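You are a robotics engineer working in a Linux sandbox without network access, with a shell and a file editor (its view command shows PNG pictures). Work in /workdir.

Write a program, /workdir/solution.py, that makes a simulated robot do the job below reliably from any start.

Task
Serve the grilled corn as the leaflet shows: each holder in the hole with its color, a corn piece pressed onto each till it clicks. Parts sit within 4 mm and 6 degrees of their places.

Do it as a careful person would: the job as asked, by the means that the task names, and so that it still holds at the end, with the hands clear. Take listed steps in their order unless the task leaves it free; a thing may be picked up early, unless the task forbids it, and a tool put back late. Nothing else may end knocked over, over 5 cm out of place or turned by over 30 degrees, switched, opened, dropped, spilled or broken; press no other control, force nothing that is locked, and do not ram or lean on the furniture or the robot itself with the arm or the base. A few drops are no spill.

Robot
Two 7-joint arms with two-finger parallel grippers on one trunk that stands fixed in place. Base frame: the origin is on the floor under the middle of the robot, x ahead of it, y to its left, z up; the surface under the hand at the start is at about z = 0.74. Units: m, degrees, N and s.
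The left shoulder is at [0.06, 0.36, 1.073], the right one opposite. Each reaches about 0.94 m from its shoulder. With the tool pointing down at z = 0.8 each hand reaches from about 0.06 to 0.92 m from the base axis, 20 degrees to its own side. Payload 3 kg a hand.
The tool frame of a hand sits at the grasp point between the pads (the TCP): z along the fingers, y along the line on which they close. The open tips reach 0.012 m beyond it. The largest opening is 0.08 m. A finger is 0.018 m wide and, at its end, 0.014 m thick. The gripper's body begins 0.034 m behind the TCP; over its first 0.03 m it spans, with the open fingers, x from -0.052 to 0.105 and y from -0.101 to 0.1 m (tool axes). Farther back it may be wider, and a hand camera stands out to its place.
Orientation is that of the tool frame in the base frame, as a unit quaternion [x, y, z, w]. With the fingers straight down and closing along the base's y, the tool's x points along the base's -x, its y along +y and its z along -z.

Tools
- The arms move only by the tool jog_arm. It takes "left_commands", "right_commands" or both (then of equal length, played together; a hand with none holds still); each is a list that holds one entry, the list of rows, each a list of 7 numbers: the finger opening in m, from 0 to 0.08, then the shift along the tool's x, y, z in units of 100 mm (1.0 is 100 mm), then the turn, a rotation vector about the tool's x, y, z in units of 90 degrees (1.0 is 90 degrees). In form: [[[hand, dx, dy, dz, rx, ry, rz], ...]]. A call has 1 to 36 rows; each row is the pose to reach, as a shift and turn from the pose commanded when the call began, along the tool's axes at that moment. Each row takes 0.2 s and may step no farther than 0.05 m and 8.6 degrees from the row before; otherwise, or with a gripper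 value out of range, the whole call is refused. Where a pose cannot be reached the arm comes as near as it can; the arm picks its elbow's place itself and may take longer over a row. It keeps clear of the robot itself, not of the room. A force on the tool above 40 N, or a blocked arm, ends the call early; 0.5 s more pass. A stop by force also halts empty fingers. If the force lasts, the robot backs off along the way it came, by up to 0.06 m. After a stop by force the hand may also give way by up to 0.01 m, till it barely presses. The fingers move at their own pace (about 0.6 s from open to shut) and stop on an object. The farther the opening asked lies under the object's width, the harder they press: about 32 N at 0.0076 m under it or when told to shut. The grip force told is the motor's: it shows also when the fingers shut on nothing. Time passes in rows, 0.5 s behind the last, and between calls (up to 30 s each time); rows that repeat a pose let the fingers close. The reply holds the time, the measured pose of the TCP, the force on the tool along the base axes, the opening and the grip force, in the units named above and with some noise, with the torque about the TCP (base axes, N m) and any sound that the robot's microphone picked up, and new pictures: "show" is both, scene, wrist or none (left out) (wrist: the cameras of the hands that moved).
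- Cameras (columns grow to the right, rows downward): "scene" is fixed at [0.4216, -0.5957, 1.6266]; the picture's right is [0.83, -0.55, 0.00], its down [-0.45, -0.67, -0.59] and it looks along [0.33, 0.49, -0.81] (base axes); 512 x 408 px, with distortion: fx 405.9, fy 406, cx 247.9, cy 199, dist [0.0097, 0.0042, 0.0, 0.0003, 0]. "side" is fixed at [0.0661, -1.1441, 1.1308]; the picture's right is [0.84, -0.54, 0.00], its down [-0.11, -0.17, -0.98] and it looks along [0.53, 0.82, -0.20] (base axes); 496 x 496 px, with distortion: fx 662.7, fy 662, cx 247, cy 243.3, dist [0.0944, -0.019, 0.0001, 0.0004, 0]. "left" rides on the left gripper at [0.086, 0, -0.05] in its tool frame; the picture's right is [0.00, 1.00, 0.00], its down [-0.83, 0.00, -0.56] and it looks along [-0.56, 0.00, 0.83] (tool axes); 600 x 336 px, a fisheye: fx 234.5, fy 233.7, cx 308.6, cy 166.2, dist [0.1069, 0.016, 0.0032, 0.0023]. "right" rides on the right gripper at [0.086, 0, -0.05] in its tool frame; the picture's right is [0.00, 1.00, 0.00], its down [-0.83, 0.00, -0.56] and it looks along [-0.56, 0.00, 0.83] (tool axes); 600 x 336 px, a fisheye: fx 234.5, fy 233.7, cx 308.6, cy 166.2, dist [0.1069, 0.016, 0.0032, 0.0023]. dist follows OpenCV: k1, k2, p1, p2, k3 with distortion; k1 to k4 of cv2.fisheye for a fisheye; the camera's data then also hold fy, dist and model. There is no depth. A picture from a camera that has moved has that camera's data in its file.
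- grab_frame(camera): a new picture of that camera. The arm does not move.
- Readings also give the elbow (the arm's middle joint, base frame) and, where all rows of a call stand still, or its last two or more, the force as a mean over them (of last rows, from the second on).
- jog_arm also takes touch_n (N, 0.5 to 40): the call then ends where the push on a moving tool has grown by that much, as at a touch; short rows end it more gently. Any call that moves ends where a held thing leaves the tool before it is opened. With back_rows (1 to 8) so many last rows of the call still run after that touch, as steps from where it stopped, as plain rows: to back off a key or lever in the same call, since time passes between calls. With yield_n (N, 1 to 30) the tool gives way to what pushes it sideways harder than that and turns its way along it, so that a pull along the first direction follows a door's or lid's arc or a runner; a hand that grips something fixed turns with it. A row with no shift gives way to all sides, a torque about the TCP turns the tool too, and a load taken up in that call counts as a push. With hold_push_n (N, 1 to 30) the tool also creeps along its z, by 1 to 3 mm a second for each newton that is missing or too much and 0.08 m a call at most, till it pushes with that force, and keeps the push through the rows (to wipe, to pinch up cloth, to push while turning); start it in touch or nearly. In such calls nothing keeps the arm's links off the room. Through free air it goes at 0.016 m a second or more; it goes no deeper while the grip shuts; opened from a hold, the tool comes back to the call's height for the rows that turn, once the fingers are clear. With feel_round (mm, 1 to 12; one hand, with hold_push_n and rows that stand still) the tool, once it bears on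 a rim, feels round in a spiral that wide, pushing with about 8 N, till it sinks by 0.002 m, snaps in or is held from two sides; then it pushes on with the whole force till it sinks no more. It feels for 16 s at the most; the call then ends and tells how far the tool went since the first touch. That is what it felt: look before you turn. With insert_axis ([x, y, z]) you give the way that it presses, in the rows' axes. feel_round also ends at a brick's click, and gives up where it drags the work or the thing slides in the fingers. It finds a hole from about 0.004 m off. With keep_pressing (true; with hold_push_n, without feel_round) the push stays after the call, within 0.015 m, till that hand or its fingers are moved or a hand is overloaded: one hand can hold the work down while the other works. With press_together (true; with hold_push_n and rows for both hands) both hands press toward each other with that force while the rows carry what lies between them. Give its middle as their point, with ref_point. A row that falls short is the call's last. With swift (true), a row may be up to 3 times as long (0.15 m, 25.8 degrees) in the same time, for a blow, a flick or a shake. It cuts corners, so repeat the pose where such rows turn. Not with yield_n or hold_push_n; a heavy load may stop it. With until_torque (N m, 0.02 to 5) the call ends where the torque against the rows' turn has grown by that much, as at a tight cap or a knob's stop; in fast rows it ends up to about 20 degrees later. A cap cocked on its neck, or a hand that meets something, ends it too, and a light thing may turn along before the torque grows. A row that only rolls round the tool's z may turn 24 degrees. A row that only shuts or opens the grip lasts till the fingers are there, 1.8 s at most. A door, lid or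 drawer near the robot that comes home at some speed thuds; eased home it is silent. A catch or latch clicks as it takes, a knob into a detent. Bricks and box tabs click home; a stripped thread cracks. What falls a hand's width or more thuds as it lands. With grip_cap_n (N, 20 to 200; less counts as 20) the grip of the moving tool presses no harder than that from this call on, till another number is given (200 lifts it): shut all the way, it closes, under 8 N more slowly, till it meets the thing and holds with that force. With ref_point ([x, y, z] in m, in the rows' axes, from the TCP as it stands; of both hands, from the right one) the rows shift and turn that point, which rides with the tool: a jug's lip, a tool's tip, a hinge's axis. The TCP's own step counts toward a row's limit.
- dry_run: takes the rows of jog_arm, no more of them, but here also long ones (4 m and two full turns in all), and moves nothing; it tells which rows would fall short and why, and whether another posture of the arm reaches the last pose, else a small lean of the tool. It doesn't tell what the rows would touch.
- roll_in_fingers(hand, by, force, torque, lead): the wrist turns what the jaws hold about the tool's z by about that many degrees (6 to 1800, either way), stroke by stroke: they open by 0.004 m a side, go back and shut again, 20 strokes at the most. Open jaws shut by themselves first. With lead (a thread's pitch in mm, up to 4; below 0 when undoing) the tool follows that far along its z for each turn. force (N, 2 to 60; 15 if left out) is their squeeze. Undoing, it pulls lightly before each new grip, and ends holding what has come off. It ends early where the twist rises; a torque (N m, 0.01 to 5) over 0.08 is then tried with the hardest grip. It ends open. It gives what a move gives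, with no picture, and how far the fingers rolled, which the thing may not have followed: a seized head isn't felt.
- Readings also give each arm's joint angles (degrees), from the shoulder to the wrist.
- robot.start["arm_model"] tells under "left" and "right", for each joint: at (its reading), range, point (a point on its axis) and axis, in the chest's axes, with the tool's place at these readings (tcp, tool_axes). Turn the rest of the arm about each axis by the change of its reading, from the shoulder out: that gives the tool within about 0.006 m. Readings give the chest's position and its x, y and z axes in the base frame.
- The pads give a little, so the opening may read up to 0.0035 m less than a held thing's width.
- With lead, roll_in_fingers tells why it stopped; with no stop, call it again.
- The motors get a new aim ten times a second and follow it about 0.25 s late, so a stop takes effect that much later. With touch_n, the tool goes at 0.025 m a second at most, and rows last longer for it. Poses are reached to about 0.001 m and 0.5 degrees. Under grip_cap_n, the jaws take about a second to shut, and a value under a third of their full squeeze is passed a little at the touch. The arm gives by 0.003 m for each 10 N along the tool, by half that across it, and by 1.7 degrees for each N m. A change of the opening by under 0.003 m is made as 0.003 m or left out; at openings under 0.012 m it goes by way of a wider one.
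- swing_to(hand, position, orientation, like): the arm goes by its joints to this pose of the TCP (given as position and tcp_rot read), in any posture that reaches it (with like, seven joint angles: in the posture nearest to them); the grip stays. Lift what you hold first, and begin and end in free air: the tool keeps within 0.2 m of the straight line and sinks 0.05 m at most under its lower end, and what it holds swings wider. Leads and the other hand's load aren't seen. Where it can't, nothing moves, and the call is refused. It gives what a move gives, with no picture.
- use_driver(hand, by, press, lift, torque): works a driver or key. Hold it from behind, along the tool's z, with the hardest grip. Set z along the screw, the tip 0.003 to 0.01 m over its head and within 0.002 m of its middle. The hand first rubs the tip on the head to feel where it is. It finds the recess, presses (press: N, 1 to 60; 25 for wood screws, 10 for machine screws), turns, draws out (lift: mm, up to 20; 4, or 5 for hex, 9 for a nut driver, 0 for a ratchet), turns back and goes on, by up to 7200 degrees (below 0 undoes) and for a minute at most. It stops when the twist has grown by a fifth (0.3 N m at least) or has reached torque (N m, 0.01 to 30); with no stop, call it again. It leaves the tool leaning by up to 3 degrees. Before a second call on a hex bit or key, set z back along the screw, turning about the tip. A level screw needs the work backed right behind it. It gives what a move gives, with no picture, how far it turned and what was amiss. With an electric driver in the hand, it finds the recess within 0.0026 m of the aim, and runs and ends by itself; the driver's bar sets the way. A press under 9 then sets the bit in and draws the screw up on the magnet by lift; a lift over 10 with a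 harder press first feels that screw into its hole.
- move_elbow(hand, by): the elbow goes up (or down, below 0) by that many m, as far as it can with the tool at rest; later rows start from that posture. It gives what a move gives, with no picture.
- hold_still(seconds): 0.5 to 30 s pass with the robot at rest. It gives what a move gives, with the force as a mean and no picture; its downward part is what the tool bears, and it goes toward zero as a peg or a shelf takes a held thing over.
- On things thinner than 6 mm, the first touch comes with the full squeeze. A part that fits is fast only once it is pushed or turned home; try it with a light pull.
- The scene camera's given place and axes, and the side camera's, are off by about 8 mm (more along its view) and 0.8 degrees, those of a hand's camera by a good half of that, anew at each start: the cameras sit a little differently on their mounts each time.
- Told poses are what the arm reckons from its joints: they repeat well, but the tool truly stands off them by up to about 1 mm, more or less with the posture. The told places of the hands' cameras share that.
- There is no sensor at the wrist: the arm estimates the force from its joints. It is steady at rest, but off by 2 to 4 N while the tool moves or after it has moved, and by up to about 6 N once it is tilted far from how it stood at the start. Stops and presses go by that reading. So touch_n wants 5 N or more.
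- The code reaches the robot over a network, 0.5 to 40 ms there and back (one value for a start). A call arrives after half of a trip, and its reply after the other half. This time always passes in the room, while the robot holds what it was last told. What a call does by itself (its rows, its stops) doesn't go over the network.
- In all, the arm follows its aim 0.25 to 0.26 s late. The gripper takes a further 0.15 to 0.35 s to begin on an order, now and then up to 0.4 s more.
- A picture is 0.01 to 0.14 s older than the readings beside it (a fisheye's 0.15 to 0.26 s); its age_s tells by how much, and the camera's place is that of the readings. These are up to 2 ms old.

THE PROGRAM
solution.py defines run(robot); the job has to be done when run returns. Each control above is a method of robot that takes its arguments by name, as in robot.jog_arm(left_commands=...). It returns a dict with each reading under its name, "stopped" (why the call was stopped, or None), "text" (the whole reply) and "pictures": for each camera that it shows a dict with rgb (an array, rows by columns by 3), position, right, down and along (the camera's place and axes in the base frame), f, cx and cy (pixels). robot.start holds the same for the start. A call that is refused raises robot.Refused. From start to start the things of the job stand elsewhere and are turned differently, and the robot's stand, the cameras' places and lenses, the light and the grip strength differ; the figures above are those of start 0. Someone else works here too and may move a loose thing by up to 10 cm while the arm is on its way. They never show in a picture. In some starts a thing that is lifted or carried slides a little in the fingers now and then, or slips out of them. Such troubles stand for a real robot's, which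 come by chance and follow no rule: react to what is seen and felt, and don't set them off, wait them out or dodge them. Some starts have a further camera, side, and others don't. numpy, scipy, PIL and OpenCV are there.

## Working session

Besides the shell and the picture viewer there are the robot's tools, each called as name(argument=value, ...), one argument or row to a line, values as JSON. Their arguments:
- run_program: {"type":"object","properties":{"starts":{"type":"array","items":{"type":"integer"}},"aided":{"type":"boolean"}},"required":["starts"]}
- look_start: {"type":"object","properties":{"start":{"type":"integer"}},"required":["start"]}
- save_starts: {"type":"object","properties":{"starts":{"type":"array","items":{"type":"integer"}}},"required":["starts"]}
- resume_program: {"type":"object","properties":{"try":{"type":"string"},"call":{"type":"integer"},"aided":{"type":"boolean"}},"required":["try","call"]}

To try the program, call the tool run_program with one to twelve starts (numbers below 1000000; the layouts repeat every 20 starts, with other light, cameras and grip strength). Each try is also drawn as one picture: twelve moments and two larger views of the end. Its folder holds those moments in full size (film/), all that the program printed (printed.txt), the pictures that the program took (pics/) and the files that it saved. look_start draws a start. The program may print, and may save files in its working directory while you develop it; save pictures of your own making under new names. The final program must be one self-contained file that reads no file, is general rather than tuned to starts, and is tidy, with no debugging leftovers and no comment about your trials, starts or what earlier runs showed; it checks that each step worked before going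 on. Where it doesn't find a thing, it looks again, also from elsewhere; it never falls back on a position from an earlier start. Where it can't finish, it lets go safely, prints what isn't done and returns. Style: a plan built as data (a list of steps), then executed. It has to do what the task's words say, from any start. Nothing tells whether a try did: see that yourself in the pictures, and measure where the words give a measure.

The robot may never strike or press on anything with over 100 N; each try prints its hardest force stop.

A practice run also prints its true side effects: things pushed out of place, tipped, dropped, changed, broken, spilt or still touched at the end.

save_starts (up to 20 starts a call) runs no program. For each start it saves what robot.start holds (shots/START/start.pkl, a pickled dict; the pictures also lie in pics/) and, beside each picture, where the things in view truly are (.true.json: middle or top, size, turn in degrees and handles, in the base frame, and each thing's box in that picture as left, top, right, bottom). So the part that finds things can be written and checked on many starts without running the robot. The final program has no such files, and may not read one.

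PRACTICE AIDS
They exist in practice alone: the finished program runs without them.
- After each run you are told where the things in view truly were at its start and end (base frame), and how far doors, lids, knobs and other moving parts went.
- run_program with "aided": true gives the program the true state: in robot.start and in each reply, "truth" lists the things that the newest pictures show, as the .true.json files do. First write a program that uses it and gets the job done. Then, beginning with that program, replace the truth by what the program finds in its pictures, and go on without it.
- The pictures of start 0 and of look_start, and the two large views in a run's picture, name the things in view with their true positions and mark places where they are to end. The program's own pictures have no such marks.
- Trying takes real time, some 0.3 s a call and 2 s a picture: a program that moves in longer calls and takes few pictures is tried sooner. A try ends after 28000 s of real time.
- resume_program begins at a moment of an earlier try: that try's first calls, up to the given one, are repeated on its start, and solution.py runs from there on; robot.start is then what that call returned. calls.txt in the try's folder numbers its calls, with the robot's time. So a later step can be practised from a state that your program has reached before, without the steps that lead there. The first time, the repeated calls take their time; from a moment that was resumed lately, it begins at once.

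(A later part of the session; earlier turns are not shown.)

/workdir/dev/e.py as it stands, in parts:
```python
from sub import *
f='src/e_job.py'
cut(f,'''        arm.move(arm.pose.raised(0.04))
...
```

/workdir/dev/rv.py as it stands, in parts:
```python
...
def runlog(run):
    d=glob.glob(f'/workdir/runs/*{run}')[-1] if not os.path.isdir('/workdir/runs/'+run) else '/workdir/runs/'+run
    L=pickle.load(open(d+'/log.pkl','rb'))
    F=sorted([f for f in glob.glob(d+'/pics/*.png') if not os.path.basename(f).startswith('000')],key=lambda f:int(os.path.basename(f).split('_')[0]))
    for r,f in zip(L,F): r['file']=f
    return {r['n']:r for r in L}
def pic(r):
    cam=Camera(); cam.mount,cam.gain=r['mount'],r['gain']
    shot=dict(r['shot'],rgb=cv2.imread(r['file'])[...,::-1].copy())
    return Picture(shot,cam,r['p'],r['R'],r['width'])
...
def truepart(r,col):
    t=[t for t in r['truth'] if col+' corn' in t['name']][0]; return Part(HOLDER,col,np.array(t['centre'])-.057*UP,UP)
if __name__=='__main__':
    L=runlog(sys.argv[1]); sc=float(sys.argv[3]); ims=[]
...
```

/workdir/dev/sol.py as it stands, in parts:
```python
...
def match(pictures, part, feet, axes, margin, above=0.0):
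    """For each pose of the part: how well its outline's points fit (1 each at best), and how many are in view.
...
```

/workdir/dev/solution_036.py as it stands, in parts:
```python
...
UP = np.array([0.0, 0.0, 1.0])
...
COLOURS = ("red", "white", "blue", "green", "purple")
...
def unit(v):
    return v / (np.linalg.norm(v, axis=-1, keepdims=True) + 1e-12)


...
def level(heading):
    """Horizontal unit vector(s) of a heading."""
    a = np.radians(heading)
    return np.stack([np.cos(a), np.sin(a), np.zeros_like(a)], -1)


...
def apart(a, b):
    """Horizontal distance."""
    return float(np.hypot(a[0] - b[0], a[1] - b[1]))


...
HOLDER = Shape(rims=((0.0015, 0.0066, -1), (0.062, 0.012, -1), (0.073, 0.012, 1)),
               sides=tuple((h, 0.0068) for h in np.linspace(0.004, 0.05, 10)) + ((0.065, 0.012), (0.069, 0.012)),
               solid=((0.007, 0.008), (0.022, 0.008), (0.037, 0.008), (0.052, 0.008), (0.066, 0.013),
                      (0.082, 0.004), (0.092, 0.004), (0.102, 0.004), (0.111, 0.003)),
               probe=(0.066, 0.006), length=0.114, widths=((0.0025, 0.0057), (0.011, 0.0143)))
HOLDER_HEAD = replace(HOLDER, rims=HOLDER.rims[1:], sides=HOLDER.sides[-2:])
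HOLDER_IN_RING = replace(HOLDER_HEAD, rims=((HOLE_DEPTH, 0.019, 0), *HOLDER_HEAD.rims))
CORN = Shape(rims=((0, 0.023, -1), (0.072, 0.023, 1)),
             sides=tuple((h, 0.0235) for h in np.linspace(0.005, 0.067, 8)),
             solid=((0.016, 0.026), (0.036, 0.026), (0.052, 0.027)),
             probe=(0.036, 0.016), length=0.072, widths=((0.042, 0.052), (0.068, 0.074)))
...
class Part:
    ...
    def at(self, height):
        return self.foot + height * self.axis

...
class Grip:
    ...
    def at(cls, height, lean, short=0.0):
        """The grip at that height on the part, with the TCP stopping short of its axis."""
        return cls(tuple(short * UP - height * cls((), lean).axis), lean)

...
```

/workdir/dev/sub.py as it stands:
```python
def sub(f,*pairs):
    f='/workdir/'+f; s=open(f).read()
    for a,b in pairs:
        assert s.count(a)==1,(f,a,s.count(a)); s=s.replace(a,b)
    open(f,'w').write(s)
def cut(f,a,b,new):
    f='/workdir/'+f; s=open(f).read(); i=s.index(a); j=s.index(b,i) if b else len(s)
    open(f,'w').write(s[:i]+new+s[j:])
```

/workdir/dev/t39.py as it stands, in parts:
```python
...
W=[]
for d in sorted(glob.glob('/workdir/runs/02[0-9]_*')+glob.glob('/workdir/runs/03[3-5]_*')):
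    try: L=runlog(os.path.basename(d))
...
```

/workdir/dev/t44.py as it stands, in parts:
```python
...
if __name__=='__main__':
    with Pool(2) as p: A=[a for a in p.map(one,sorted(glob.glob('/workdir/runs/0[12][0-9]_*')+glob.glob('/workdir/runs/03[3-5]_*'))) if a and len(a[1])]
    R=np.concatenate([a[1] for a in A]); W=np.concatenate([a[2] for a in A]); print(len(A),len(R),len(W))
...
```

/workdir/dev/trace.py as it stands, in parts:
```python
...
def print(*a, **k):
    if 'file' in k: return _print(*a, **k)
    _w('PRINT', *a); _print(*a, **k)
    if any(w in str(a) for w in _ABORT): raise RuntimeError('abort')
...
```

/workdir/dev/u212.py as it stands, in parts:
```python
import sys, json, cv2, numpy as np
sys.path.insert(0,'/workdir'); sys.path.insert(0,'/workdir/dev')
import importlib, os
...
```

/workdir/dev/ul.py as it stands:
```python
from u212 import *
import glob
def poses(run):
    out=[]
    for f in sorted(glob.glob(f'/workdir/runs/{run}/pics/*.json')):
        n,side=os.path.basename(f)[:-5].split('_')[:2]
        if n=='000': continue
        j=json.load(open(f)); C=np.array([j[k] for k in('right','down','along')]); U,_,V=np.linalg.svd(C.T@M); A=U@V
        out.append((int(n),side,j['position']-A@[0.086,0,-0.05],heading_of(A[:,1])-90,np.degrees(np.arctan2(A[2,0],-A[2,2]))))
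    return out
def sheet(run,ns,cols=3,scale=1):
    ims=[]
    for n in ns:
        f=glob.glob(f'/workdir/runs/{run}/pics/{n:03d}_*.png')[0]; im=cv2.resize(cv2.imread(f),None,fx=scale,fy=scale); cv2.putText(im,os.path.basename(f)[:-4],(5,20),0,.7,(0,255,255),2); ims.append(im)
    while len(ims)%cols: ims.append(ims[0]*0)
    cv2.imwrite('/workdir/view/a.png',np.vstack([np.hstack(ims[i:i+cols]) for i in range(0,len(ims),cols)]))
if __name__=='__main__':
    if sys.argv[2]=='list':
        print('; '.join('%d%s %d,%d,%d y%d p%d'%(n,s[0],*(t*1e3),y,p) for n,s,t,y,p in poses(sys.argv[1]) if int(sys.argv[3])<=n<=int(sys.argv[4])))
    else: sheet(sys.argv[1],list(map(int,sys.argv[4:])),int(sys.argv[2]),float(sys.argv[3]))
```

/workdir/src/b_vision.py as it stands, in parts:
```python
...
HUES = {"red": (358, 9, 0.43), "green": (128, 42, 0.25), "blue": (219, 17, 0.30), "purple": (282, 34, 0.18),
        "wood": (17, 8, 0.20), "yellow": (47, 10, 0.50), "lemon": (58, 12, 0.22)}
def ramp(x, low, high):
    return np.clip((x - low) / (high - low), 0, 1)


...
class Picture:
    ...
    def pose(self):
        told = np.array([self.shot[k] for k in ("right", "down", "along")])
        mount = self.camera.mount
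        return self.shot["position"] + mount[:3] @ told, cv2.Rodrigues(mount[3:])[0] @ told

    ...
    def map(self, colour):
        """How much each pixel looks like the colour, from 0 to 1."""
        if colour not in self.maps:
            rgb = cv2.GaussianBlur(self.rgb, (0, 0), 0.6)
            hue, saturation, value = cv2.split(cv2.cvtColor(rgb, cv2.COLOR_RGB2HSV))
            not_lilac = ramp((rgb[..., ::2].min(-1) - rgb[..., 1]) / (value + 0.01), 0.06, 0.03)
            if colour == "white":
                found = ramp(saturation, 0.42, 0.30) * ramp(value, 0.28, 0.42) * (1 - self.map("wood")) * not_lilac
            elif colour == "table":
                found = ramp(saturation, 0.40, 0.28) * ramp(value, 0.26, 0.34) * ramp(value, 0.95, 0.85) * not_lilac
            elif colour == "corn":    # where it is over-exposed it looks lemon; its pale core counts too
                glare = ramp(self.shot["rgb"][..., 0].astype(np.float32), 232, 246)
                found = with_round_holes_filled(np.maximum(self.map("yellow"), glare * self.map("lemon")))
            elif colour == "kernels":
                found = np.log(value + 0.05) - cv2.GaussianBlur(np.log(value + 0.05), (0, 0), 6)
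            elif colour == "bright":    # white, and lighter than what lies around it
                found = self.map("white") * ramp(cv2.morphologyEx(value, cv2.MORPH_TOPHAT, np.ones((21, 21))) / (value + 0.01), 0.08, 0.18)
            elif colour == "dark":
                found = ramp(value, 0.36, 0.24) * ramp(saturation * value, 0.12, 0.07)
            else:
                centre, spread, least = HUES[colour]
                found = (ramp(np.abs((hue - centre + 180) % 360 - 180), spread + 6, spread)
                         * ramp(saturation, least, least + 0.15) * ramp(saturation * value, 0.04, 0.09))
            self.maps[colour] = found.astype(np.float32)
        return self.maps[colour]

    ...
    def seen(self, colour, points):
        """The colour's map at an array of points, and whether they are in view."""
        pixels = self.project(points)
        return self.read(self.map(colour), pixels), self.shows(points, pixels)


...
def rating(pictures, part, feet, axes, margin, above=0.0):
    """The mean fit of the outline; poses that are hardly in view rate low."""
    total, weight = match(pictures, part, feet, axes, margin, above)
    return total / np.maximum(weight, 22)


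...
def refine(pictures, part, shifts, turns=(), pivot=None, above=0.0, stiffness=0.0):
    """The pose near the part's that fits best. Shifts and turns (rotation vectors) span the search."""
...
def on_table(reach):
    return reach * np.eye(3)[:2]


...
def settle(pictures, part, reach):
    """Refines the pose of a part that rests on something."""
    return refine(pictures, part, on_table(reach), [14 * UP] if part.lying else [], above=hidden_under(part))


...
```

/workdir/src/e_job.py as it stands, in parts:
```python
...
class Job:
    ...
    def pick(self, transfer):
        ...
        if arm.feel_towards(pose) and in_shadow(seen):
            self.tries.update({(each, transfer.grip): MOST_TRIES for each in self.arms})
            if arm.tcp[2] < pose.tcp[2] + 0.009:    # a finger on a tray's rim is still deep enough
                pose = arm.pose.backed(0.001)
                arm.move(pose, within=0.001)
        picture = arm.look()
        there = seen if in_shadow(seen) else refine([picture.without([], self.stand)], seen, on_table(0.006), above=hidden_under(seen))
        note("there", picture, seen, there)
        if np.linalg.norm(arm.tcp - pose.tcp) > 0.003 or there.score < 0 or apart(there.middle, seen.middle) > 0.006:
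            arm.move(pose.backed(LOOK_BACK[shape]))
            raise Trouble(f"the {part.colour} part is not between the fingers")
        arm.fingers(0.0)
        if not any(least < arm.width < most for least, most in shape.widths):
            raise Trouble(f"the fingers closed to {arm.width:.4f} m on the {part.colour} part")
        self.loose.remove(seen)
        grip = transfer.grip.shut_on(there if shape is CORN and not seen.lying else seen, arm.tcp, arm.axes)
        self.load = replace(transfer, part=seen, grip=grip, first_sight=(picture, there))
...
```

```bash
cd /workdir; cat > /tmp/e5.py <<'E'
import sys; sys.path.insert(0,'/workdir/dev')
from sub import *
sub('src/b_vision.py',
('''                centre, spread, least = HUES[colour]
''','''                centre, spread, least = HUES[colour]
                if colour == "red":    # in warm light it nears the hue of wood, but stays more saturated
                    spread = spread + 5 * ramp(saturation, 0.55, 0.7)
'''))
E
python3 /tmp/e5.py; cd dev; cat > t45.py <<'E'
from rv import *
import solution_036 as OLD
from multiprocessing import Pool
def one(d):
    try: L=runlog(os.path.basename(d))
    except Exception: return []
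    out=[]
    for n,r in L.items():
        for tag,ps in r['notes']:
            c,ring,col,foot,axis,sc=ps[-1] if ps else (1,)*6
            if ring or axis is 1 or axis[2]<.99 or sc<.4 or tag not in('seated','sight','there','held'): continue
            P=pic(r); p=Part(CORN if c else HOLDER,col,foot,axis)
            if c: pts=p.at(.072)+.02*level(np.arange(0,360,20))
            elif tag=='held': pts=np.array([p.at(h)+.006*unit(np.cross(axis,np.cross(P.pose()[0]-foot,axis))) for h in np.linspace(.01,.05,8)])
            else: pts=p.at(.074)+.008*level(np.arange(0,360,20))
            v,ok=P.seen(col,pts)
            if (ok>.9).sum()<5: continue
            row=[tag,col,np.median(v[ok>.9])]
            if col=='red' and tag!='held' and r['truth']:
                t=truepart(r,'red'); Q=OLD.Picture(P.shot,P.camera,P.tcp,P.axes,P.opening)
                if apart(t.foot,foot)<.006:
                    for X in (Q,P):
                        s=refine([X],replace(p,shape=HOLDER_IN_RING),on_table(.004)) if tag=='seated' else settle([X],p,.008)
                        row+=[s.score,apart(s.foot,t.foot)*1e3,rating([X],replace(s,shape=HOLDER_HEAD),s.foot[None],UP[None],3.)[0]]
            out.append(row)
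    return out
if __name__=='__main__':
    with Pool(2) as p: A=sum(p.map(one,sorted(glob.glob('/workdir/runs/02[0-9]_*')+glob.glob('/workdir/runs/03[3-5]_*'))),[])
    for tag in('sight','there','held','seated'):
        print(tag,*['%s %s'%(col,np.percentile([a[2] for a in A if a[:2]==[tag,col]],[0,3,10])) for col in COLOURS+('corn',) if any(a[:2]==[tag,col] for a in A)])
        X=np.array([a[3:] for a in A if a[:2]==[tag,'red'] and len(a)>3])
        if len(X):
            for k in (0,3): print('   ',len(X),'old new'.split()[k//3],'score',np.percentile(X[:,k],[0,5,50]),'err',np.percentile(X[:,k+1],[50,90,100]),'head',np.percentile(X[:,k+2],[0,5,50]))
E
time python3 -W ignore t45.py
```

```text
sight red [1. 1. 1.] white [1. 1. 1.] blue [1. 1. 1.] green [1. 1. 1.] purple [1. 1. 1.] corn [1. 1. 1.]
    84 old score [0.7  0.72 0.79] err [1.11 2.01 2.75] head [0.62 0.63 0.75]
    84 new score [0.7  0.78 0.8 ] err [1.08 1.98 2.89] head [0.7  0.73 0.76]
there red [0.57 0.7  0.91] white [0.34 0.39 0.44] blue [0.08 0.13 0.23] green [0.76 0.92 0.96] purple [0.15 0.2  0.29] corn [1. 1. 1.]
    81 old score [0.4  0.45 0.54] err [1.16 2.05 3.42] head [0.1  0.13 0.28]
    81 new score [0.65 0.71 0.83] err [1.16 2.16 3.66] head [0.37 0.5  0.7 ]
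held red [1. 1. 1.] white [0.83 0.96 1.  ] blue [1. 1. 1.] green [1. 1. 1.] purple [1. 1. 1.] corn [1. 1. 1.]
seated red [0. 1. 1.] white [0.   0.03 0.94] blue [1. 1. 1.] green [1. 1. 1.] purple [0. 1. 1.] corn [1. 1. 1.]
    80 old score [0.6  0.68 0.72] err [1.01 1.91 2.52] head [0.4  0.53 0.6 ]
    80 new score [0.67 0.7  0.72] err [1.   1.87 2.55] head [0.53 0.58 0.6 ]
real	2m4.502s
user	3m31.727s
sys	0m16.907s
```

```bash
cd /workdir/dev; cat > t46.py <<'E'
import re,glob,numpy as np
np.set_printoptions(suppress=True,precision=2,linewidth=200)
A=[]
for f in sorted(glob.glob('/workdir/runs/02[0-9]_*/trace.txt')+glob.glob('/workdir/runs/03[3-5]_*/trace.txt')):
    for l in open(f):
        m=re.match(r'\s*\d+ #(\d+) +there (\w+)@\[([^\]]*)\] sc (\S+) err \[(.*?)\] tilt (\S+)/\S+ \[(.*?)\]',l)
        if m: A.append((m[2],float(m[4]),np.hypot(*np.array(m[7].split(),float)[:2]),np.abs(np.array(m[5].split(),float)).max(),f.split('/')[3],m[1]))
for c in ('red','white','blue','green','purple','corn'):
    X=np.array([a[1:4] for a in A if a[0]==c]); print(c,len(X),'score',np.percentile(X[:,0],[0,2,10,50]),'shift',np.percentile(X[:,1],[50,90,98,100]))
for a in A:
    if a[1]<.15 or a[2]>4: print(a)
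E
python3 t46.py; python3 ul.py 037_start517 list 200 400 | sed 's/ p0//g' | cut -c1-1300
```

```text
red 84 score [0.39 0.43 0.45 0.54] shift [0.5  1.   1.4  1.63]
white 80 score [0.16 0.19 0.28 0.55] shift [ 1.21  3.31  6.01 12.39]
blue 89 score [0.43 0.44 0.48 0.63] shift [0.36 0.96 1.09 1.22]
green 85 score [0.72 0.74 0.79 0.83] shift [1.3  2.31 2.71 3.71]
purple 82 score [0.46 0.48 0.51 0.59] shift [0.69 1.49 1.91 2.41]
corn 147 score [0.78 0.82 0.88 0.98] shift [1.4  3.17 3.86 4.6 ]
('corn', 0.93, np.float64(4.604345773288535), np.float64(2.5), '020_start65', '207')
('corn', 0.8, np.float64(4.517742799230607), np.float64(4.9), '021_start4', '429')
('white', 0.56, np.float64(12.39072233568326), np.float64(31.3), '029_start12', '158')
('white', 0.63, np.float64(5.5), np.float64(0.7), '035_start3', '113')
('white', 0.33, np.float64(6.7082039324993685), np.float64(4.5), '035_start5', '116')
('white', 0.4, np.float64(5.336665625650534), np.float64(3.7), '035_start5', '179')
200r 651,-43,1023 y-27; 203r 665,-105,1021 y52; 206r 679,-440,1022 y0; 209r 660,-139,1031 y0 p9; 211r 499,-220,1032 y0 p14; 215l 679,439,1021 y0; 217l 660,138,1031 y0 p9; 219l 499,220,1031 y0 p14; 223r 788,-334,881 y2; 226r 787,-334,794 y1; 229r 788,-333,835 y1; 233r 725,-6,968 y27; 242r 722,-6,959 y27; 247r 635,-388,879 y-3; 250r 637,-387,795 y-2; 253r 636,-387,834 y-2; 257r 678,54,968 y-11; 267r 678,54,957 y-10; 271r 721,-402,881 y-3; 275r 720,-400,795 y-3; 278r 721,-400,835 y-3; 282r 720,-126,967 y19; 294r 720,-125,958 y19; 298r 785,-468,879 y-8; 302r 786,-467,794 y-8; 305r 787,-467,834 y-8; 310r 670,-62,966 y85; 320r 670,-62,959 y86 p-1; 324r 532,-257,871 y-73; 334l 542,-287,847 y-74 p-25; 339l 550,-321,770 y-73 p-25; 342l 550,-321,810 y-73 p-25; 348l 504,-239,839 y-173 p64; 363r 510,-240,879 y14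; 366r 512,-239,793 y14; 369r 511,-240,832 y14; 373r 666,-184,967 y16; 383r 666,-183,957 y16
```

```bash
cd /workdir; cat > /tmp/e6.py <<'E'
import sys; sys.path.insert(0,'/workdir/dev')
from sub import *
sub('src/e_job.py',('apart(there.middle, seen.middle) > 0.006','apart(there.middle, seen.middle) > 0.008'))
E
python3 /tmp/e6.py; python3 dev/final.py; cp solution.py dev/solution_038.py
```

```text
unused in shut_on {'tcp', 'part', 'axes'}
1683 lines; longest 139
```

run_program(
  starts=[628,629,630,631,632,633,634,635,636,637,638,639],
)

```text
start 628: the program ran to its end; ended at 502 s after 309 calls; force stops 0; side effects: none; picture: runs/038_start628/film.png
truly, at the start (base frame, m): corn stand middle [0.622, -0.022, 0.763], turned 106.0 degrees; red corn holder middle [0.607, 0.374, 0.801], turned -94.0 degrees; white corn holder middle [0.719, 0.246, 0.801], turned -94.0 degrees; blue corn holder middle [0.599, 0.255, 0.801], turned -94.0 degrees; green corn holder middle [0.727, 0.366, 0.801], turned -94.0 degrees; purple corn holder middle [0.663, 0.31, 0.801], turned -94.0 degrees; grilled corn piece middle [0.734, -0.274, 0.78], turned 90.0 degrees; grilled corn piece middle [0.734, -0.406, 0.78], turned 90.0 degrees; grilled corn piece middle [0.668, -0.34, 0.78], turned 90.0 degrees; grilled corn piece middle [0.602, -0.274, 0.78], turned 90.0 degrees; grilled corn piece middle [0.493, -0.335, 0.764], turned -100.0 degrees; black prep tray middle [0.663, 0.31, 0.752], turned -94.0 degrees; brown prep tray middle [0.668, -0.34, 0.745], turned -90.0 degrees; corn leaflet middle [0.908, -0.079, 0.873], turned -91.0 degrees
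truly, at the end (base frame, m): corn stand middle [0.622, -0.022, 0.763], turned 106.0 degrees; red corn holder middle [0.63, -0.144, 0.812], turned -137.0 degrees; white corn holder middle [0.663, -0.072, 0.812], turned -135.0 degrees; blue corn holder middle [0.598, -0.029, 0.812], turned -118.0 degrees; green corn holder middle [0.629, 0.043, 0.812], turned -154.0 degrees; purple corn holder middle [0.565, 0.087, 0.812], turned -118.0 degrees; grilled corn piece middle [0.565, 0.087, 0.865], turned 94.0 degrees; grilled corn piece middle [0.598, -0.029, 0.865], turned 111.0 degrees; grilled corn piece middle [0.663, -0.072, 0.865], turned 129.0 degrees; grilled corn piece middle [0.629, 0.043, 0.865], turned 116.0 degrees; grilled corn piece middle [0.631, -0.144, 0.865], turned 21.0 degrees; napkin middle [0.626, -0.634, 0.757], its own corners [[0.604, -0.635, 0.74], [0.558, -0.707, 0.741], [0.653, -0.636, 0.741], [0.661, -0.51, 0.743]], 23% lying open
The corn is served.

start 629: the program ran to its end; ended at 510 s after 309 calls; force stops 0; side effects: none; picture: runs/038_start629/film.png
truly, at the start (base frame, m): corn stand middle [0.649, -0.123, 0.763], turned -133.0 degrees; red corn holder middle [0.654, 0.255, 0.801], turned -83.0 degrees; white corn holder middle [0.788, 0.151, 0.801], turned -83.0 degrees; blue corn holder middle [0.669, 0.136, 0.801], turned -83.0 degrees; green corn holder middle [0.773, 0.27, 0.801], turned -83.0 degrees; purple corn holder middle [0.721, 0.203, 0.801], turned -83.0 degrees; grilled corn piece middle [0.758, -0.365, 0.78], turned 91.0 degrees; grilled corn piece middle [0.76, -0.497, 0.78], turned 91.0 degrees; grilled corn piece middle [0.693, -0.432, 0.78], turned 91.0 degrees; grilled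 corn piece middle [0.626, -0.367, 0.78], turned 91.0 degrees; grilled corn piece middle [0.623, -0.46, 0.768], turned -59.0 degrees; brown prep tray middle [0.693, -0.432, 0.745], turned -89.0 degrees
truly, at the end (base frame, m): corn stand middle [0.649, -0.123, 0.763], turned -133.0 degrees; red corn holder middle [0.749, -0.052, 0.812], turned -105.0 degrees; white corn holder middle [0.672, -0.062, 0.812], turned -102.0 degrees; blue corn holder middle [0.667, -0.14, 0.812], turned -102.0 degrees; green corn holder middle [0.59, -0.15, 0.812], turned -119.0 degrees; purple corn holder middle [0.585, -0.228, 0.812], turned -131.0 degrees; grilled corn piece middle [0.749, -0.052, 0.865], turned 115.0 degrees; grilled corn piece middle [0.59, -0.15, 0.865], turned 124.0 degrees; grilled corn piece middle [0.667, -0.14, 0.865], turned 148.0 degrees; grilled corn piece middle [0.672, -0.062, 0.865], turned 161.0 degrees; grilled corn piece middle [0.586, -0.227, 0.865], turned -57.0 degrees
The corn is served.

start 630: the program ran to its end; ended at 574 s after 338 calls; force stops 0; side effects: none; picture: runs/038_start630/film.png
truly, at the start (base frame, m): corn stand middle [0.698, 0.021, 0.763], turned 98.0 degrees; red corn holder middle [0.603, 0.43, 0.801], turned -85.0 degrees; white corn holder middle [0.734, 0.321, 0.801], turned -85.0 degrees; blue corn holder middle [0.614, 0.31, 0.801], turned -85.0 degrees; green corn holder middle [0.723, 0.441, 0.801], turned -85.0 degrees; purple corn holder middle [0.669, 0.376, 0.801], turned -85.0 degrees; grilled corn piece middle [0.735, -0.245, 0.78], turned 87.0 degrees; grilled corn piece middle [0.728, -0.376, 0.78], turned 87.0 degrees; grilled corn piece middle [0.666, -0.307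, 0.78], turned 87.0 degrees; grilled corn piece middle [0.603, -0.237, 0.78], turned 87.0 degrees; grilled corn piece middle [0.482, -0.233, 0.764], turned 139.0 degrees; black prep tray middle [0.669, 0.376, 0.752], turned -85.0 degrees; brown prep tray middle [0.666, -0.307, 0.745], turned -93.0 degrees; corn leaflet middle [0.908, 0.05, 0.873], turned -92.0 degrees
truly, at the end (base frame, m): corn stand middle [0.698, 0.021, 0.763], turned 98.0 degrees; red corn holder middle [0.689, -0.102, 0.812], turned -129.0 degrees; white corn holder middle [0.73, -0.035, 0.812], turned -82.0 degrees; blue corn holder middle [0.673, 0.018, 0.812], turned -79.0 degrees; green corn holder middle [0.714, 0.083, 0.812], turned -115.0 degrees; purple corn holder middle [0.657, 0.136, 0.812], turned -107.0 degrees; grilled corn piece middle [0.714, 0.083, 0.865], turned 96.0 degrees; grilled corn piece middle [0.673, 0.018, 0.865], turned 180.0 degrees; grilled corn piece middle [0.73, -0.035, 0.865], turned 122.0 degrees; grilled corn piece middle [0.657, 0.136, 0.865], turned 84.0 degrees; grilled corn piece middle [0.689, -0.102, 0.865], turned 135.0 degrees; napkin middle [0.626, -0.584, 0.757], its own corners [[0.604, -0.585, 0.74], [0.559, -0.657, 0.741], [0.653, -0.586, 0.741], [0.661, -0.46, 0.743]], 23% lying open; black prep tray middle [0.669, 0.376, 0.752], turned -85.0 degrees
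fetch: the corn part is not between the fingers
The corn is served.

start 631: the program ran to its end; ended at 519 s after 321 calls; force stops 0; side effects: none; picture: runs/038_start631/film.png
truly, at the start (base frame, m): corn stand middle [0.65, -0.009, 0.763], turned 16.0 degrees; red corn holder middle [0.646, 0.337, 0.801], turned -93.0 degrees; white corn holder middle [0.76, 0.211, 0.801], turned -93.0 degrees; blue corn holder middle [0.64, 0.217, 0.801], turned -93.0 degrees; green corn holder middle [0.766, 0.331, 0.801], turned -93.0 degrees; purple corn holder middle [0.703, 0.274, 0.801], turned -93.0 degrees; grilled corn piece middle [0.793, -0.274, 0.78], turned 88.0 degrees; grilled corn piece middle [0.789, -0.406, 0.78], turned 88.0 degrees; grilled corn piece middle [0.725, -0.338, 0.78], turned 88.0 degrees; grilled corn piece middle [0.661, -0.27, 0.78], turned 88.0 degrees; grilled corn piece middle [0.489, -0.387, 0.764], turned 95.0 degrees; black prep tray middle [0.703, 0.274, 0.752], turned -93.0 degrees; napkin middle [0.676, -0.634, 0.757], its own corners [[0.654, -0.635, 0.74], [0.608, -0.707, 0.741], [0.703, -0.636, 0.741], [0.711, -0.51, 0.743]], 23% lying open
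truly, at the end (base frame, m): corn stand middle [0.65, -0.009, 0.763], turned 16.0 degrees; red corn holder middle [0.528, -0.018, 0.812], turned -130.0 degrees; white corn holder middle [0.599, -0.05, 0.812], turned -146.0 degrees; blue corn holder middle [0.643, 0.015, 0.812], turned -110.0 degrees; green corn holder middle [0.714, -0.016, 0.812], turned -89.0 degrees; purple corn holder middle [0.758, 0.049, 0.812], turned -109.0 degrees; grilled corn piece middle [0.758, 0.049, 0.865], turned 97.0 degrees; grilled corn piece middle [0.599, -0.05, 0.865], turned 122.0 degrees; grilled corn piece middle [0.643, 0.015, 0.865], turned 105.0 degrees; grilled corn piece middle [0.714, -0.016, 0.865], turned 107.0 degrees; grilled corn piece middle [0.528, -0.018, 0.865], turned -144.0 degrees; napkin middle [0.676, -0.634, 0.757], its own corners [[0.654, -0.635, 0.74], [0.608, -0.707, 0.741], [0.703, -0.636, 0.741], [0.711, -0.51, 0.743]], 23% lying open
The corn is served.

start 632: the program ran to its end; ended at 760 s after 449 calls; force stops 0; side effects: none; picture: runs/038_start632/film.png
truly, at the start (base frame, m): corn stand middle [0.611, -0.024, 0.763], turned 161.0 degrees; red corn holder middle [0.621, 0.314, 0.801], turned -93.0 degrees; white corn holder middle [0.734, 0.187, 0.801], turned -93.0 degrees; blue corn holder middle [0.614, 0.194, 0.801], turned -93.0 degrees; green corn holder middle [0.741, 0.307, 0.801], turned -93.0 degrees; purple corn holder middle [0.678, 0.25, 0.801], turned -93.0 degrees; grilled corn piece middle [0.728, -0.319, 0.78], turned 89.0 degrees; grilled corn piece middle [0.725, -0.451, 0.78], turned 89.0 degrees; grilled corn piece middle [0.66, -0.383, 0.78], turned 89.0 degrees; grilled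 corn piece middle [0.596, -0.315, 0.78], turned 89.0 degrees; grilled corn piece middle [0.476, -0.399, 0.764], turned -173.0 degrees; brown prep tray middle [0.66, -0.383, 0.745], turned -91.0 degrees; black prep tray middle [0.678, 0.25, 0.752], turned -93.0 degrees
truly, at the end (base frame, m): corn stand middle [0.611, -0.024, 0.763], turned 161.0 degrees; red corn holder middle [0.716, -0.087, 0.812], turned -123.0 degrees; white corn holder middle [0.676, -0.02, 0.812], turned -111.0 degrees; blue corn holder middle [0.602, -0.047, 0.812], turned -117.0 degrees; green corn holder middle [0.563, 0.02, 0.812], turned -124.0 degrees; purple corn holder middle [0.489, -0.008, 0.812], turned -124.0 degrees; grilled corn piece middle [0.716, -0.087, 0.865], turned 108.0 degrees; grilled corn piece middle [0.602, -0.047, 0.865], turned 47.0 degrees; grilled corn piece middle [0.563, 0.02, 0.865], turned 128.0 degrees; grilled corn piece middle [0.676, -0.02, 0.865], turned 68.0 degrees; grilled corn piece middle [0.489, -0.008, 0.865], turned 144.0 degrees
fetch: the part slid in the fingers and was put back
deliver: the part slipped out of the fingers
deliver: the part slipped out of the fingers
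deliver: the part slipped out of the fingers
The corn is served.

start 633: the program ran to its end; ended at 498 s after 305 calls; force stops 1, the hardest at 40 N; side effects: none; picture: runs/038_start633/film.png
truly, at the start (base frame, m): corn stand middle [0.668, -0.016, 0.763], turned -176.0 degrees; red corn holder middle [0.651, 0.343, 0.801], turned -85.0 degrees; white corn holder middle [0.781, 0.233, 0.801], turned -85.0 degrees; blue corn holder middle [0.661, 0.223, 0.801], turned -85.0 degrees; green corn holder middle [0.771, 0.352, 0.801], turned -85.0 degrees; purple corn holder middle [0.716, 0.288, 0.801], turned -85.0 degrees; grilled corn piece middle [0.793, -0.316, 0.78], turned 90.0 degrees; grilled corn piece middle [0.793, -0.448, 0.78], turned 90.0 degrees; grilled corn piece middle [0.727, -0.382, 0.78], turned 90.0 degrees; grilled corn piece middle [0.661, -0.316, 0.78], turned 90.0 degrees; grilled corn piece middle [0.534, -0.383, 0.764], turned -9.0 degrees; black prep tray middle [0.716, 0.288, 0.752], turned -85.0 degrees; brown prep tray middle [0.727, -0.382, 0.745], turned -90.0 degrees; corn leaflet middle [0.963, -0.07, 0.873], turned -90.0 degrees
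truly, at the end (base frame, m): corn stand middle [0.668, -0.016, 0.763], turned -176.0 degrees; red corn holder middle [0.788, -0.033, 0.812], turned -112.0 degrees; white corn holder middle [0.726, 0.013, 0.812], turned -104.0 degrees; blue corn holder middle [0.669, -0.041, 0.812], turned -91.0 degrees; green corn holder middle [0.606, 0.006, 0.812], turned -118.0 degrees; purple corn holder middle [0.55, -0.048, 0.812], turned -88.0 degrees; grilled corn piece middle [0.788, -0.033, 0.865], turned 96.0 degrees; grilled corn piece middle [0.606, 0.006, 0.865], turned 101.0 degrees; grilled corn piece middle [0.669, -0.041, 0.865], turned 120.0 degrees; grilled corn piece middle [0.726, 0.013, 0.865], turned 100.0 degrees; grilled corn piece middle [0.549, -0.048, 0.865], turned -103.0 degrees
The corn is served.

start 634: the program ran to its end; ended at 578 s after 338 calls; force stops 0; side effects: none; picture: runs/038_start634/film.png
truly, at the start (base frame, m): corn stand middle [0.626, -0.024, 0.763], turned -26.0 degrees; red corn holder middle [0.575, 0.363, 0.801], turned -68.0 degrees; white corn holder middle [0.731, 0.296, 0.801], turned -68.0 degrees; blue corn holder middle [0.62, 0.251, 0.801], turned -68.0 degrees; green corn holder middle [0.687, 0.407, 0.801], turned -68.0 degrees; purple corn holder middle [0.653, 0.329, 0.801], turned -68.0 degrees; grilled corn piece middle [0.738, -0.253, 0.78], turned 92.0 degrees; grilled corn piece middle [0.742, -0.385, 0.78], turned 92.0 degrees; grilled corn piece middle [0.674, -0.321, 0.78], turned 92.0 degrees; grilled corn piece middle [0.606, -0.257, 0.78], turned 92.0 degrees; grilled corn piece middle [0.45, -0.394, 0.764], turned -108.0 degrees; black prep tray middle [0.653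, 0.329, 0.752], turned -68.0 degrees; brown prep tray middle [0.674, -0.321, 0.745], turned -88.0 degrees
truly, at the end (base frame, m): corn stand middle [0.626, -0.024, 0.763], turned -26.0 degrees; red corn holder middle [0.528, 0.051, 0.812], turned -100.0 degrees; white corn holder middle [0.561, -0.02, 0.812], turned -101.0 degrees; blue corn holder middle [0.637, -0.001, 0.812], turned -90.0 degrees; green corn holder middle [0.669, -0.072, 0.812], turned -108.0 degrees; purple corn holder middle [0.745, -0.053, 0.812], turned -112.0 degrees; grilled corn piece middle [0.745, -0.053, 0.865], turned 106.0 degrees; grilled corn piece middle [0.528, 0.051, 0.865], turned 136.0 degrees; grilled corn piece middle [0.669, -0.072, 0.865], turned 66.0 degrees; grilled corn piece middle [0.637, -0.001, 0.865], turned 113.0 degrees; grilled corn piece middle [0.561, -0.02, 0.865], turned 11.0 degrees; napkin middle [0.626, -0.634, 0.757], its own corners [[0.604, -0.635, 0.74], [0.558, -0.707, 0.741], [0.653, -0.636, 0.741], [0.661, -0.51, 0.743]], 23% lying open
fetch: the part slipped out of the fingers
The corn is served.

start 635: the program ran to its end; ended at 503 s after 305 calls; force stops 0; side effects: none; picture: runs/038_start635/film.png
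truly, at the start (base frame, m): corn stand middle [0.657, 0.0, 0.763], turned 62.0 degrees; red corn holder middle [0.587, 0.36, 0.801], turned -82.0 degrees; white corn holder middle [0.722, 0.257, 0.801], turned -82.0 degrees; blue corn holder middle [0.603, 0.241, 0.801], turned -82.0 degrees; green corn holder middle [0.706, 0.376, 0.801], turned -82.0 degrees; purple corn holder middle [0.655, 0.309, 0.801], turned -82.0 degrees; grilled corn piece middle [0.731, -0.263, 0.78], turned 87.0 degrees; grilled corn piece middle [0.725, -0.394, 0.78], turned 87.0 degrees; grilled corn piece middle [0.662, -0.325, 0.78], turned 87.0 degrees; grilled corn piece middle [0.599, -0.256, 0.78], turned 87.0 degrees; grilled corn piece middle [0.573, -0.366, 0.768], turned -99.0 degrees; brown prep tray middle [0.662, -0.325, 0.745], turned -93.0 degrees; black prep tray middle [0.655, 0.309, 0.752], turned -82.0 degrees; napkin middle [0.626, -0.634, 0.757], its own corners [[0.604, -0.635, 0.74], [0.559, -0.707, 0.741], [0.653, -0.636, 0.741], [0.661, -0.51, 0.743]], 23% lying open
truly, at the end (base frame, m): corn stand middle [0.657, 0.0, 0.763], turned 62.0 degrees; red corn holder middle [0.578, -0.094, 0.812], turned -124.0 degrees; white corn holder middle [0.651, -0.065, 0.812], turned -109.0 degrees; blue corn holder middle [0.635, 0.011, 0.812], turned -100.0 degrees; green corn holder middle [0.707, 0.041, 0.812], turned -110.0 degrees; purple corn holder middle [0.691, 0.118, 0.812], turned -99.0 degrees; grilled corn piece middle [0.691, 0.118, 0.865], turned 101.0 degrees; grilled corn piece middle [0.651, -0.065, 0.865], turned 147.0 degrees; grilled corn piece middle [0.635, 0.011, 0.865], turned 117.0 degrees; grilled corn piece middle [0.707, 0.041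, 0.865], turned 138.0 degrees; grilled corn piece middle [0.578, -0.094, 0.865], turned 9.0 degrees; napkin middle [0.626, -0.634, 0.757], its own corners [[0.604, -0.635, 0.74], [0.559, -0.707, 0.741], [0.653, -0.636, 0.741], [0.661, -0.51, 0.743]], 23% lying open
The corn is served.

start 636: the program ran to its end; ended at 529 s after 317 calls; force stops 0; side effects: none; picture: runs/038_start636/film.png
truly, at the start (base frame, m): corn stand middle [0.599, -0.009, 0.763], turned -2.0 degrees; red corn holder middle [0.594, 0.329, 0.801], turned -77.0 degrees; white corn holder middle [0.739, 0.24, 0.801], turned -77.0 degrees; blue corn holder middle [0.622, 0.212, 0.801], turned -77.0 degrees; green corn holder middle [0.711, 0.357, 0.801], turned -77.0 degrees; purple corn holder middle [0.666, 0.285, 0.801], turned -77.0 degrees; grilled corn piece middle [0.717, -0.277, 0.78], turned 82.0 degrees; grilled corn piece middle [0.698, -0.407, 0.78], turned 82.0 degrees; grilled corn piece middle [0.642, -0.332, 0.78], turned 82.0 degrees; grilled corn piece middle [0.587, -0.257, 0.78], turned 82.0 degrees; grilled corn piece middle [0.548, -0.387, 0.768], turned -70.0 degrees; black prep tray middle [0.666, 0.285, 0.752], turned -77.0 degrees; brown prep tray middle [0.642, -0.332, 0.745], turned -98.0 degrees; corn leaflet middle [0.913, -0.02, 0.873], turned -90.0 degrees
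truly, at the end (base frame, m): corn stand middle [0.599, -0.009, 0.763], turned -2.0 degrees; red corn holder middle [0.481, 0.021, 0.812], turned -113.0 degrees; white corn holder middle [0.539, -0.032, 0.812], turned -91.0 degrees; blue corn holder middle [0.6, 0.016, 0.812], turned -94.0 degrees; green corn holder middle [0.659, -0.036, 0.812], turned -94.0 degrees; purple corn holder middle [0.72, 0.011, 0.812], turned -98.0 degrees; grilled corn piece middle [0.72, 0.011, 0.865], turned 102.0 degrees; grilled corn piece middle [0.539, -0.032, 0.865], turned 120.0 degrees; grilled corn piece middle [0.6, 0.016, 0.865], turned 83.0 degrees; grilled corn piece middle [0.659, -0.036, 0.865], turned 114.0 degrees; grilled corn piece middle [0.481, 0.021, 0.865], turned -1.0 degrees; napkin middle [0.626, -0.634, 0.757], its own corners [[0.604, -0.635, 0.74], [0.558, -0.707, 0.741], [0.653, -0.636, 0.741], [0.661, -0.51, 0.743]], 23% lying open
The corn is served.

start 637: the program ran to its end; ended at 604 s after 356 calls; force stops 0; side effects: none; picture: runs/038_start637/film.png
truly, at the start (base frame, m): corn stand middle [0.696, -0.066, 0.763], turned 87.0 degrees; red corn holder middle [0.662, 0.334, 0.801], turned -85.0 degrees; white corn holder middle [0.792, 0.226, 0.801], turned -85.0 degrees; blue corn holder middle [0.673, 0.215, 0.801], turned -85.0 degrees; green corn holder middle [0.781, 0.345, 0.801], turned -85.0 degrees; purple corn holder middle [0.727, 0.28, 0.801], turned -85.0 degrees; grilled corn piece middle [0.787, -0.335, 0.78], turned 89.0 degrees; grilled corn piece middle [0.785, -0.467, 0.78], turned 89.0 degrees; grilled corn piece middle [0.72, -0.4, 0.78], turned 89.0 degrees; grilled corn piece middle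 [0.655, -0.333, 0.78], turned 89.0 degrees; grilled corn piece middle [0.557, -0.34, 0.764], turned 114.0 degrees; brown prep tray middle [0.72, -0.4, 0.745], turned -91.0 degrees
truly, at the end (base frame, m): corn stand middle [0.696, -0.066, 0.763], turned 87.0 degrees; red corn holder middle [0.666, -0.184, 0.812], turned -94.0 degrees; white corn holder middle [0.719, -0.127, 0.812], turned -111.0 degrees; blue corn holder middle [0.671, -0.065, 0.812], turned -77.0 degrees; green corn holder middle [0.724, -0.007, 0.812], turned -113.0 degrees; purple corn holder middle [0.677, 0.055, 0.812], turned -104.0 degrees; grilled corn piece middle [0.677, 0.055, 0.865], turned 161.0 degrees; grilled corn piece middle [0.671, -0.065, 0.865], turned -176.0 degrees; grilled corn piece middle [0.719, -0.127, 0.865], turned 112.0 degrees; grilled corn piece middle [0.724, -0.007, 0.865], turned 114.0 degrees; grilled corn piece middle [0.666, -0.184, 0.865], turned -173.0 degrees
fetch: the part slipped out of the fingers
The corn is served.

start 638: the program ran to its end; ended at 588 s after 340 calls; force stops 0; side effects: none; picture: runs/038_start638/film.png
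truly, at the start (base frame, m): corn stand middle [0.673, 0.02, 0.763], turned 37.0 degrees; red corn holder middle [0.627, 0.415, 0.801], turned -66.0 degrees; white corn holder middle [0.785, 0.353, 0.801], turned -66.0 degrees; blue corn holder middle [0.676, 0.305, 0.801], turned -66.0 degrees; green corn holder middle [0.737, 0.463, 0.801], turned -66.0 degrees; purple corn holder middle [0.706, 0.384, 0.801], turned -66.0 degrees; grilled corn piece middle [0.77, -0.195, 0.78], turned 95.0 degrees; grilled corn piece middle [0.78, -0.326, 0.78], turned 95.0 degrees; grilled corn piece middle [0.709, -0.266, 0.78], turned 95.0 degrees; grilled corn piece middle [0.638, -0.205, 0.78], turned 95.0 degrees; grilled corn piece middle [0.642, -0.301, 0.768], turned -100.0 degrees; brown prep tray middle [0.709, -0.266, 0.745], turned -85.0 degrees; napkin middle [0.676, -0.584, 0.757], its own corners [[0.654, -0.585, 0.74], [0.609, -0.657, 0.741], [0.703, -0.586, 0.741], [0.711, -0.46, 0.743]], 23% lying open
truly, at the end (base frame, m): corn stand middle [0.673, 0.02, 0.763], turned 37.0 degrees; red corn holder middle [0.562, -0.031, 0.812], turned -110.0 degrees; white corn holder middle [0.64, -0.036, 0.812], turned -100.0 degrees; blue corn holder middle [0.658, 0.04, 0.812], turned -105.0 degrees; green corn holder middle [0.736, 0.036, 0.812], turned -101.0 degrees; purple corn holder middle [0.755, 0.112, 0.812], turned -117.0 degrees; grilled corn piece middle [0.755, 0.112, 0.865], turned -169.0 degrees; grilled corn piece middle [0.64, -0.036, 0.865], turned 121.0 degrees; grilled corn piece middle [0.658, 0.04, 0.865], turned 120.0 degrees; grilled corn piece middle [0.736, 0.036, 0.865], turned 165.0 degrees; grilled corn piece middle [0.562, -0.031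, 0.865], turned 49.0 degrees; napkin middle [0.676, -0.584, 0.757], its own corners [[0.654, -0.585, 0.74], [0.609, -0.657, 0.741], [0.703, -0.586, 0.741], [0.711, -0.46, 0.743]], 23% lying open
fetch: the part slipped out of the fingers
The corn is served.

start 639: the program ran to its end; ended at 543 s after 326 calls; force stops 0; side effects: none; picture: runs/038_start639/film.png
truly, at the start (base frame, m): corn stand middle [0.62, 0.061, 0.763], turned -169.0 degrees; red corn holder middle [0.583, 0.46, 0.801], turned -80.0 degrees; white corn holder middle [0.723, 0.364, 0.801], turned -80.0 degrees; blue corn holder middle [0.605, 0.342, 0.801], turned -80.0 degrees; green corn holder middle [0.701, 0.482, 0.801], turned -80.0 degrees; purple corn holder middle [0.653, 0.412, 0.801], turned -80.0 degrees; grilled corn piece middle [0.727, -0.185, 0.78], turned 77.0 degrees; grilled corn piece middle [0.697, -0.313, 0.78], turned 77.0 degrees; grilled corn piece middle [0.648, -0.234, 0.78], turned 77.0 degrees; grilled corn piece middle [0.598, -0.155, 0.78], turned 77.0 degrees; grilled corn piece middle [0.56, -0.268, 0.768], turned 57.0 degrees; brown prep tray middle [0.648, -0.234, 0.745], turned -103.0 degrees; black prep tray middle [0.653, 0.412, 0.752], turned -80.0 degrees; napkin middle [0.626, -0.534, 0.757], its own corners [[0.604, -0.535, 0.74], [0.558, -0.607, 0.741], [0.653, -0.536, 0.741], [0.661, -0.41, 0.743]], 23% lying open
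truly, at the end (base frame, m): corn stand middle [0.62, 0.061, 0.763], turned -169.0 degrees; red corn holder middle [0.742, 0.06, 0.812], turned -115.0 degrees; white corn holder middle [0.674, 0.098, 0.812], turned -104.0 degrees; blue corn holder middle [0.625, 0.037, 0.812], turned -78.0 degrees; green corn holder middle [0.556, 0.074, 0.812], turned -120.0 degrees; purple corn holder middle [0.507, 0.013, 0.812], turned -152.0 degrees; grilled corn piece middle [0.742, 0.06, 0.865], turned 94.0 degrees; grilled corn piece middle [0.556, 0.074, 0.865], turned 84.0 degrees; grilled corn piece middle [0.625, 0.037, 0.865], turned 114.0 degrees; grilled corn piece middle [0.674, 0.098, 0.865], turned 98.0 degrees; grilled corn piece middle [0.507, 0.013, 0.865], turned -99.0 degrees; napkin middle [0.626, -0.534, 0.757], its own corners [[0.604, -0.535, 0.74], [0.558, -0.607, 0.741], [0.653, -0.536, 0.741], [0.661, -0.41, 0.743]], 23% lying open; black prep tray middle [0.653, 0.412, 0.752], turned -80.0 degrees
The corn is served.
```

```bash
cd /workdir; cmp solution.py dev/solution_038.py && echo same; wc -l solution.py; ls runs | tail -15; ls runs/038_start633; wc -l runs/038_start633/calls.txt; cat runs/038_start633/printed.txt | head -30
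```

```text
same
1683 solution.py
037_start525
037_start526
037_start527
038_start628
038_start629
038_start630
038_start631
038_start632
038_start633
038_start634
038_start635
038_start636
038_start637
038_start638
038_start639
calls.txt
film
film.png
pics
printed.txt
solution.py
305 runs/038_start633/calls.txt
The corn is served.
```

```bash
cd /workdir; cut -c1-220 runs/038_start633/calls.txt | head -30; grep -n -i "stop\|force" runs/038_start633/calls.txt | cut -c1-250 | head
```

```text
1 1.4 s jog_arm
2 3.3 s jog_arm
3 4.0 s jog_arm
4 6.3 s jog_arm
5 7.0 s jog_arm
6 9.0 s jog_arm
7 9.7 s jog_arm
8 10.5 s jog_arm
9 12.8 s jog_arm
10 13.5 s jog_arm
11 19.6 s jog_arm
12 20.4 s jog_arm
13 21.5 s swing_to
14 23.9 s jog_arm
15 24.6 s jog_arm
16 26.2 s jog_arm
17 26.9 s jog_arm
18 28.2 s jog_arm
19 29.0 s jog_arm
20 31.4 s jog_arm
21 32.1 s jog_arm
22 35.1 s swing_to
23 39.4 s jog_arm
24 41.1 s jog_arm
25 41.8 s jog_arm
26 43.8 s jog_arm
27 44.5 s jog_arm
28 46.9 s jog_arm
29 47.6 s jog_arm
30 52.9 s jog_arm
```

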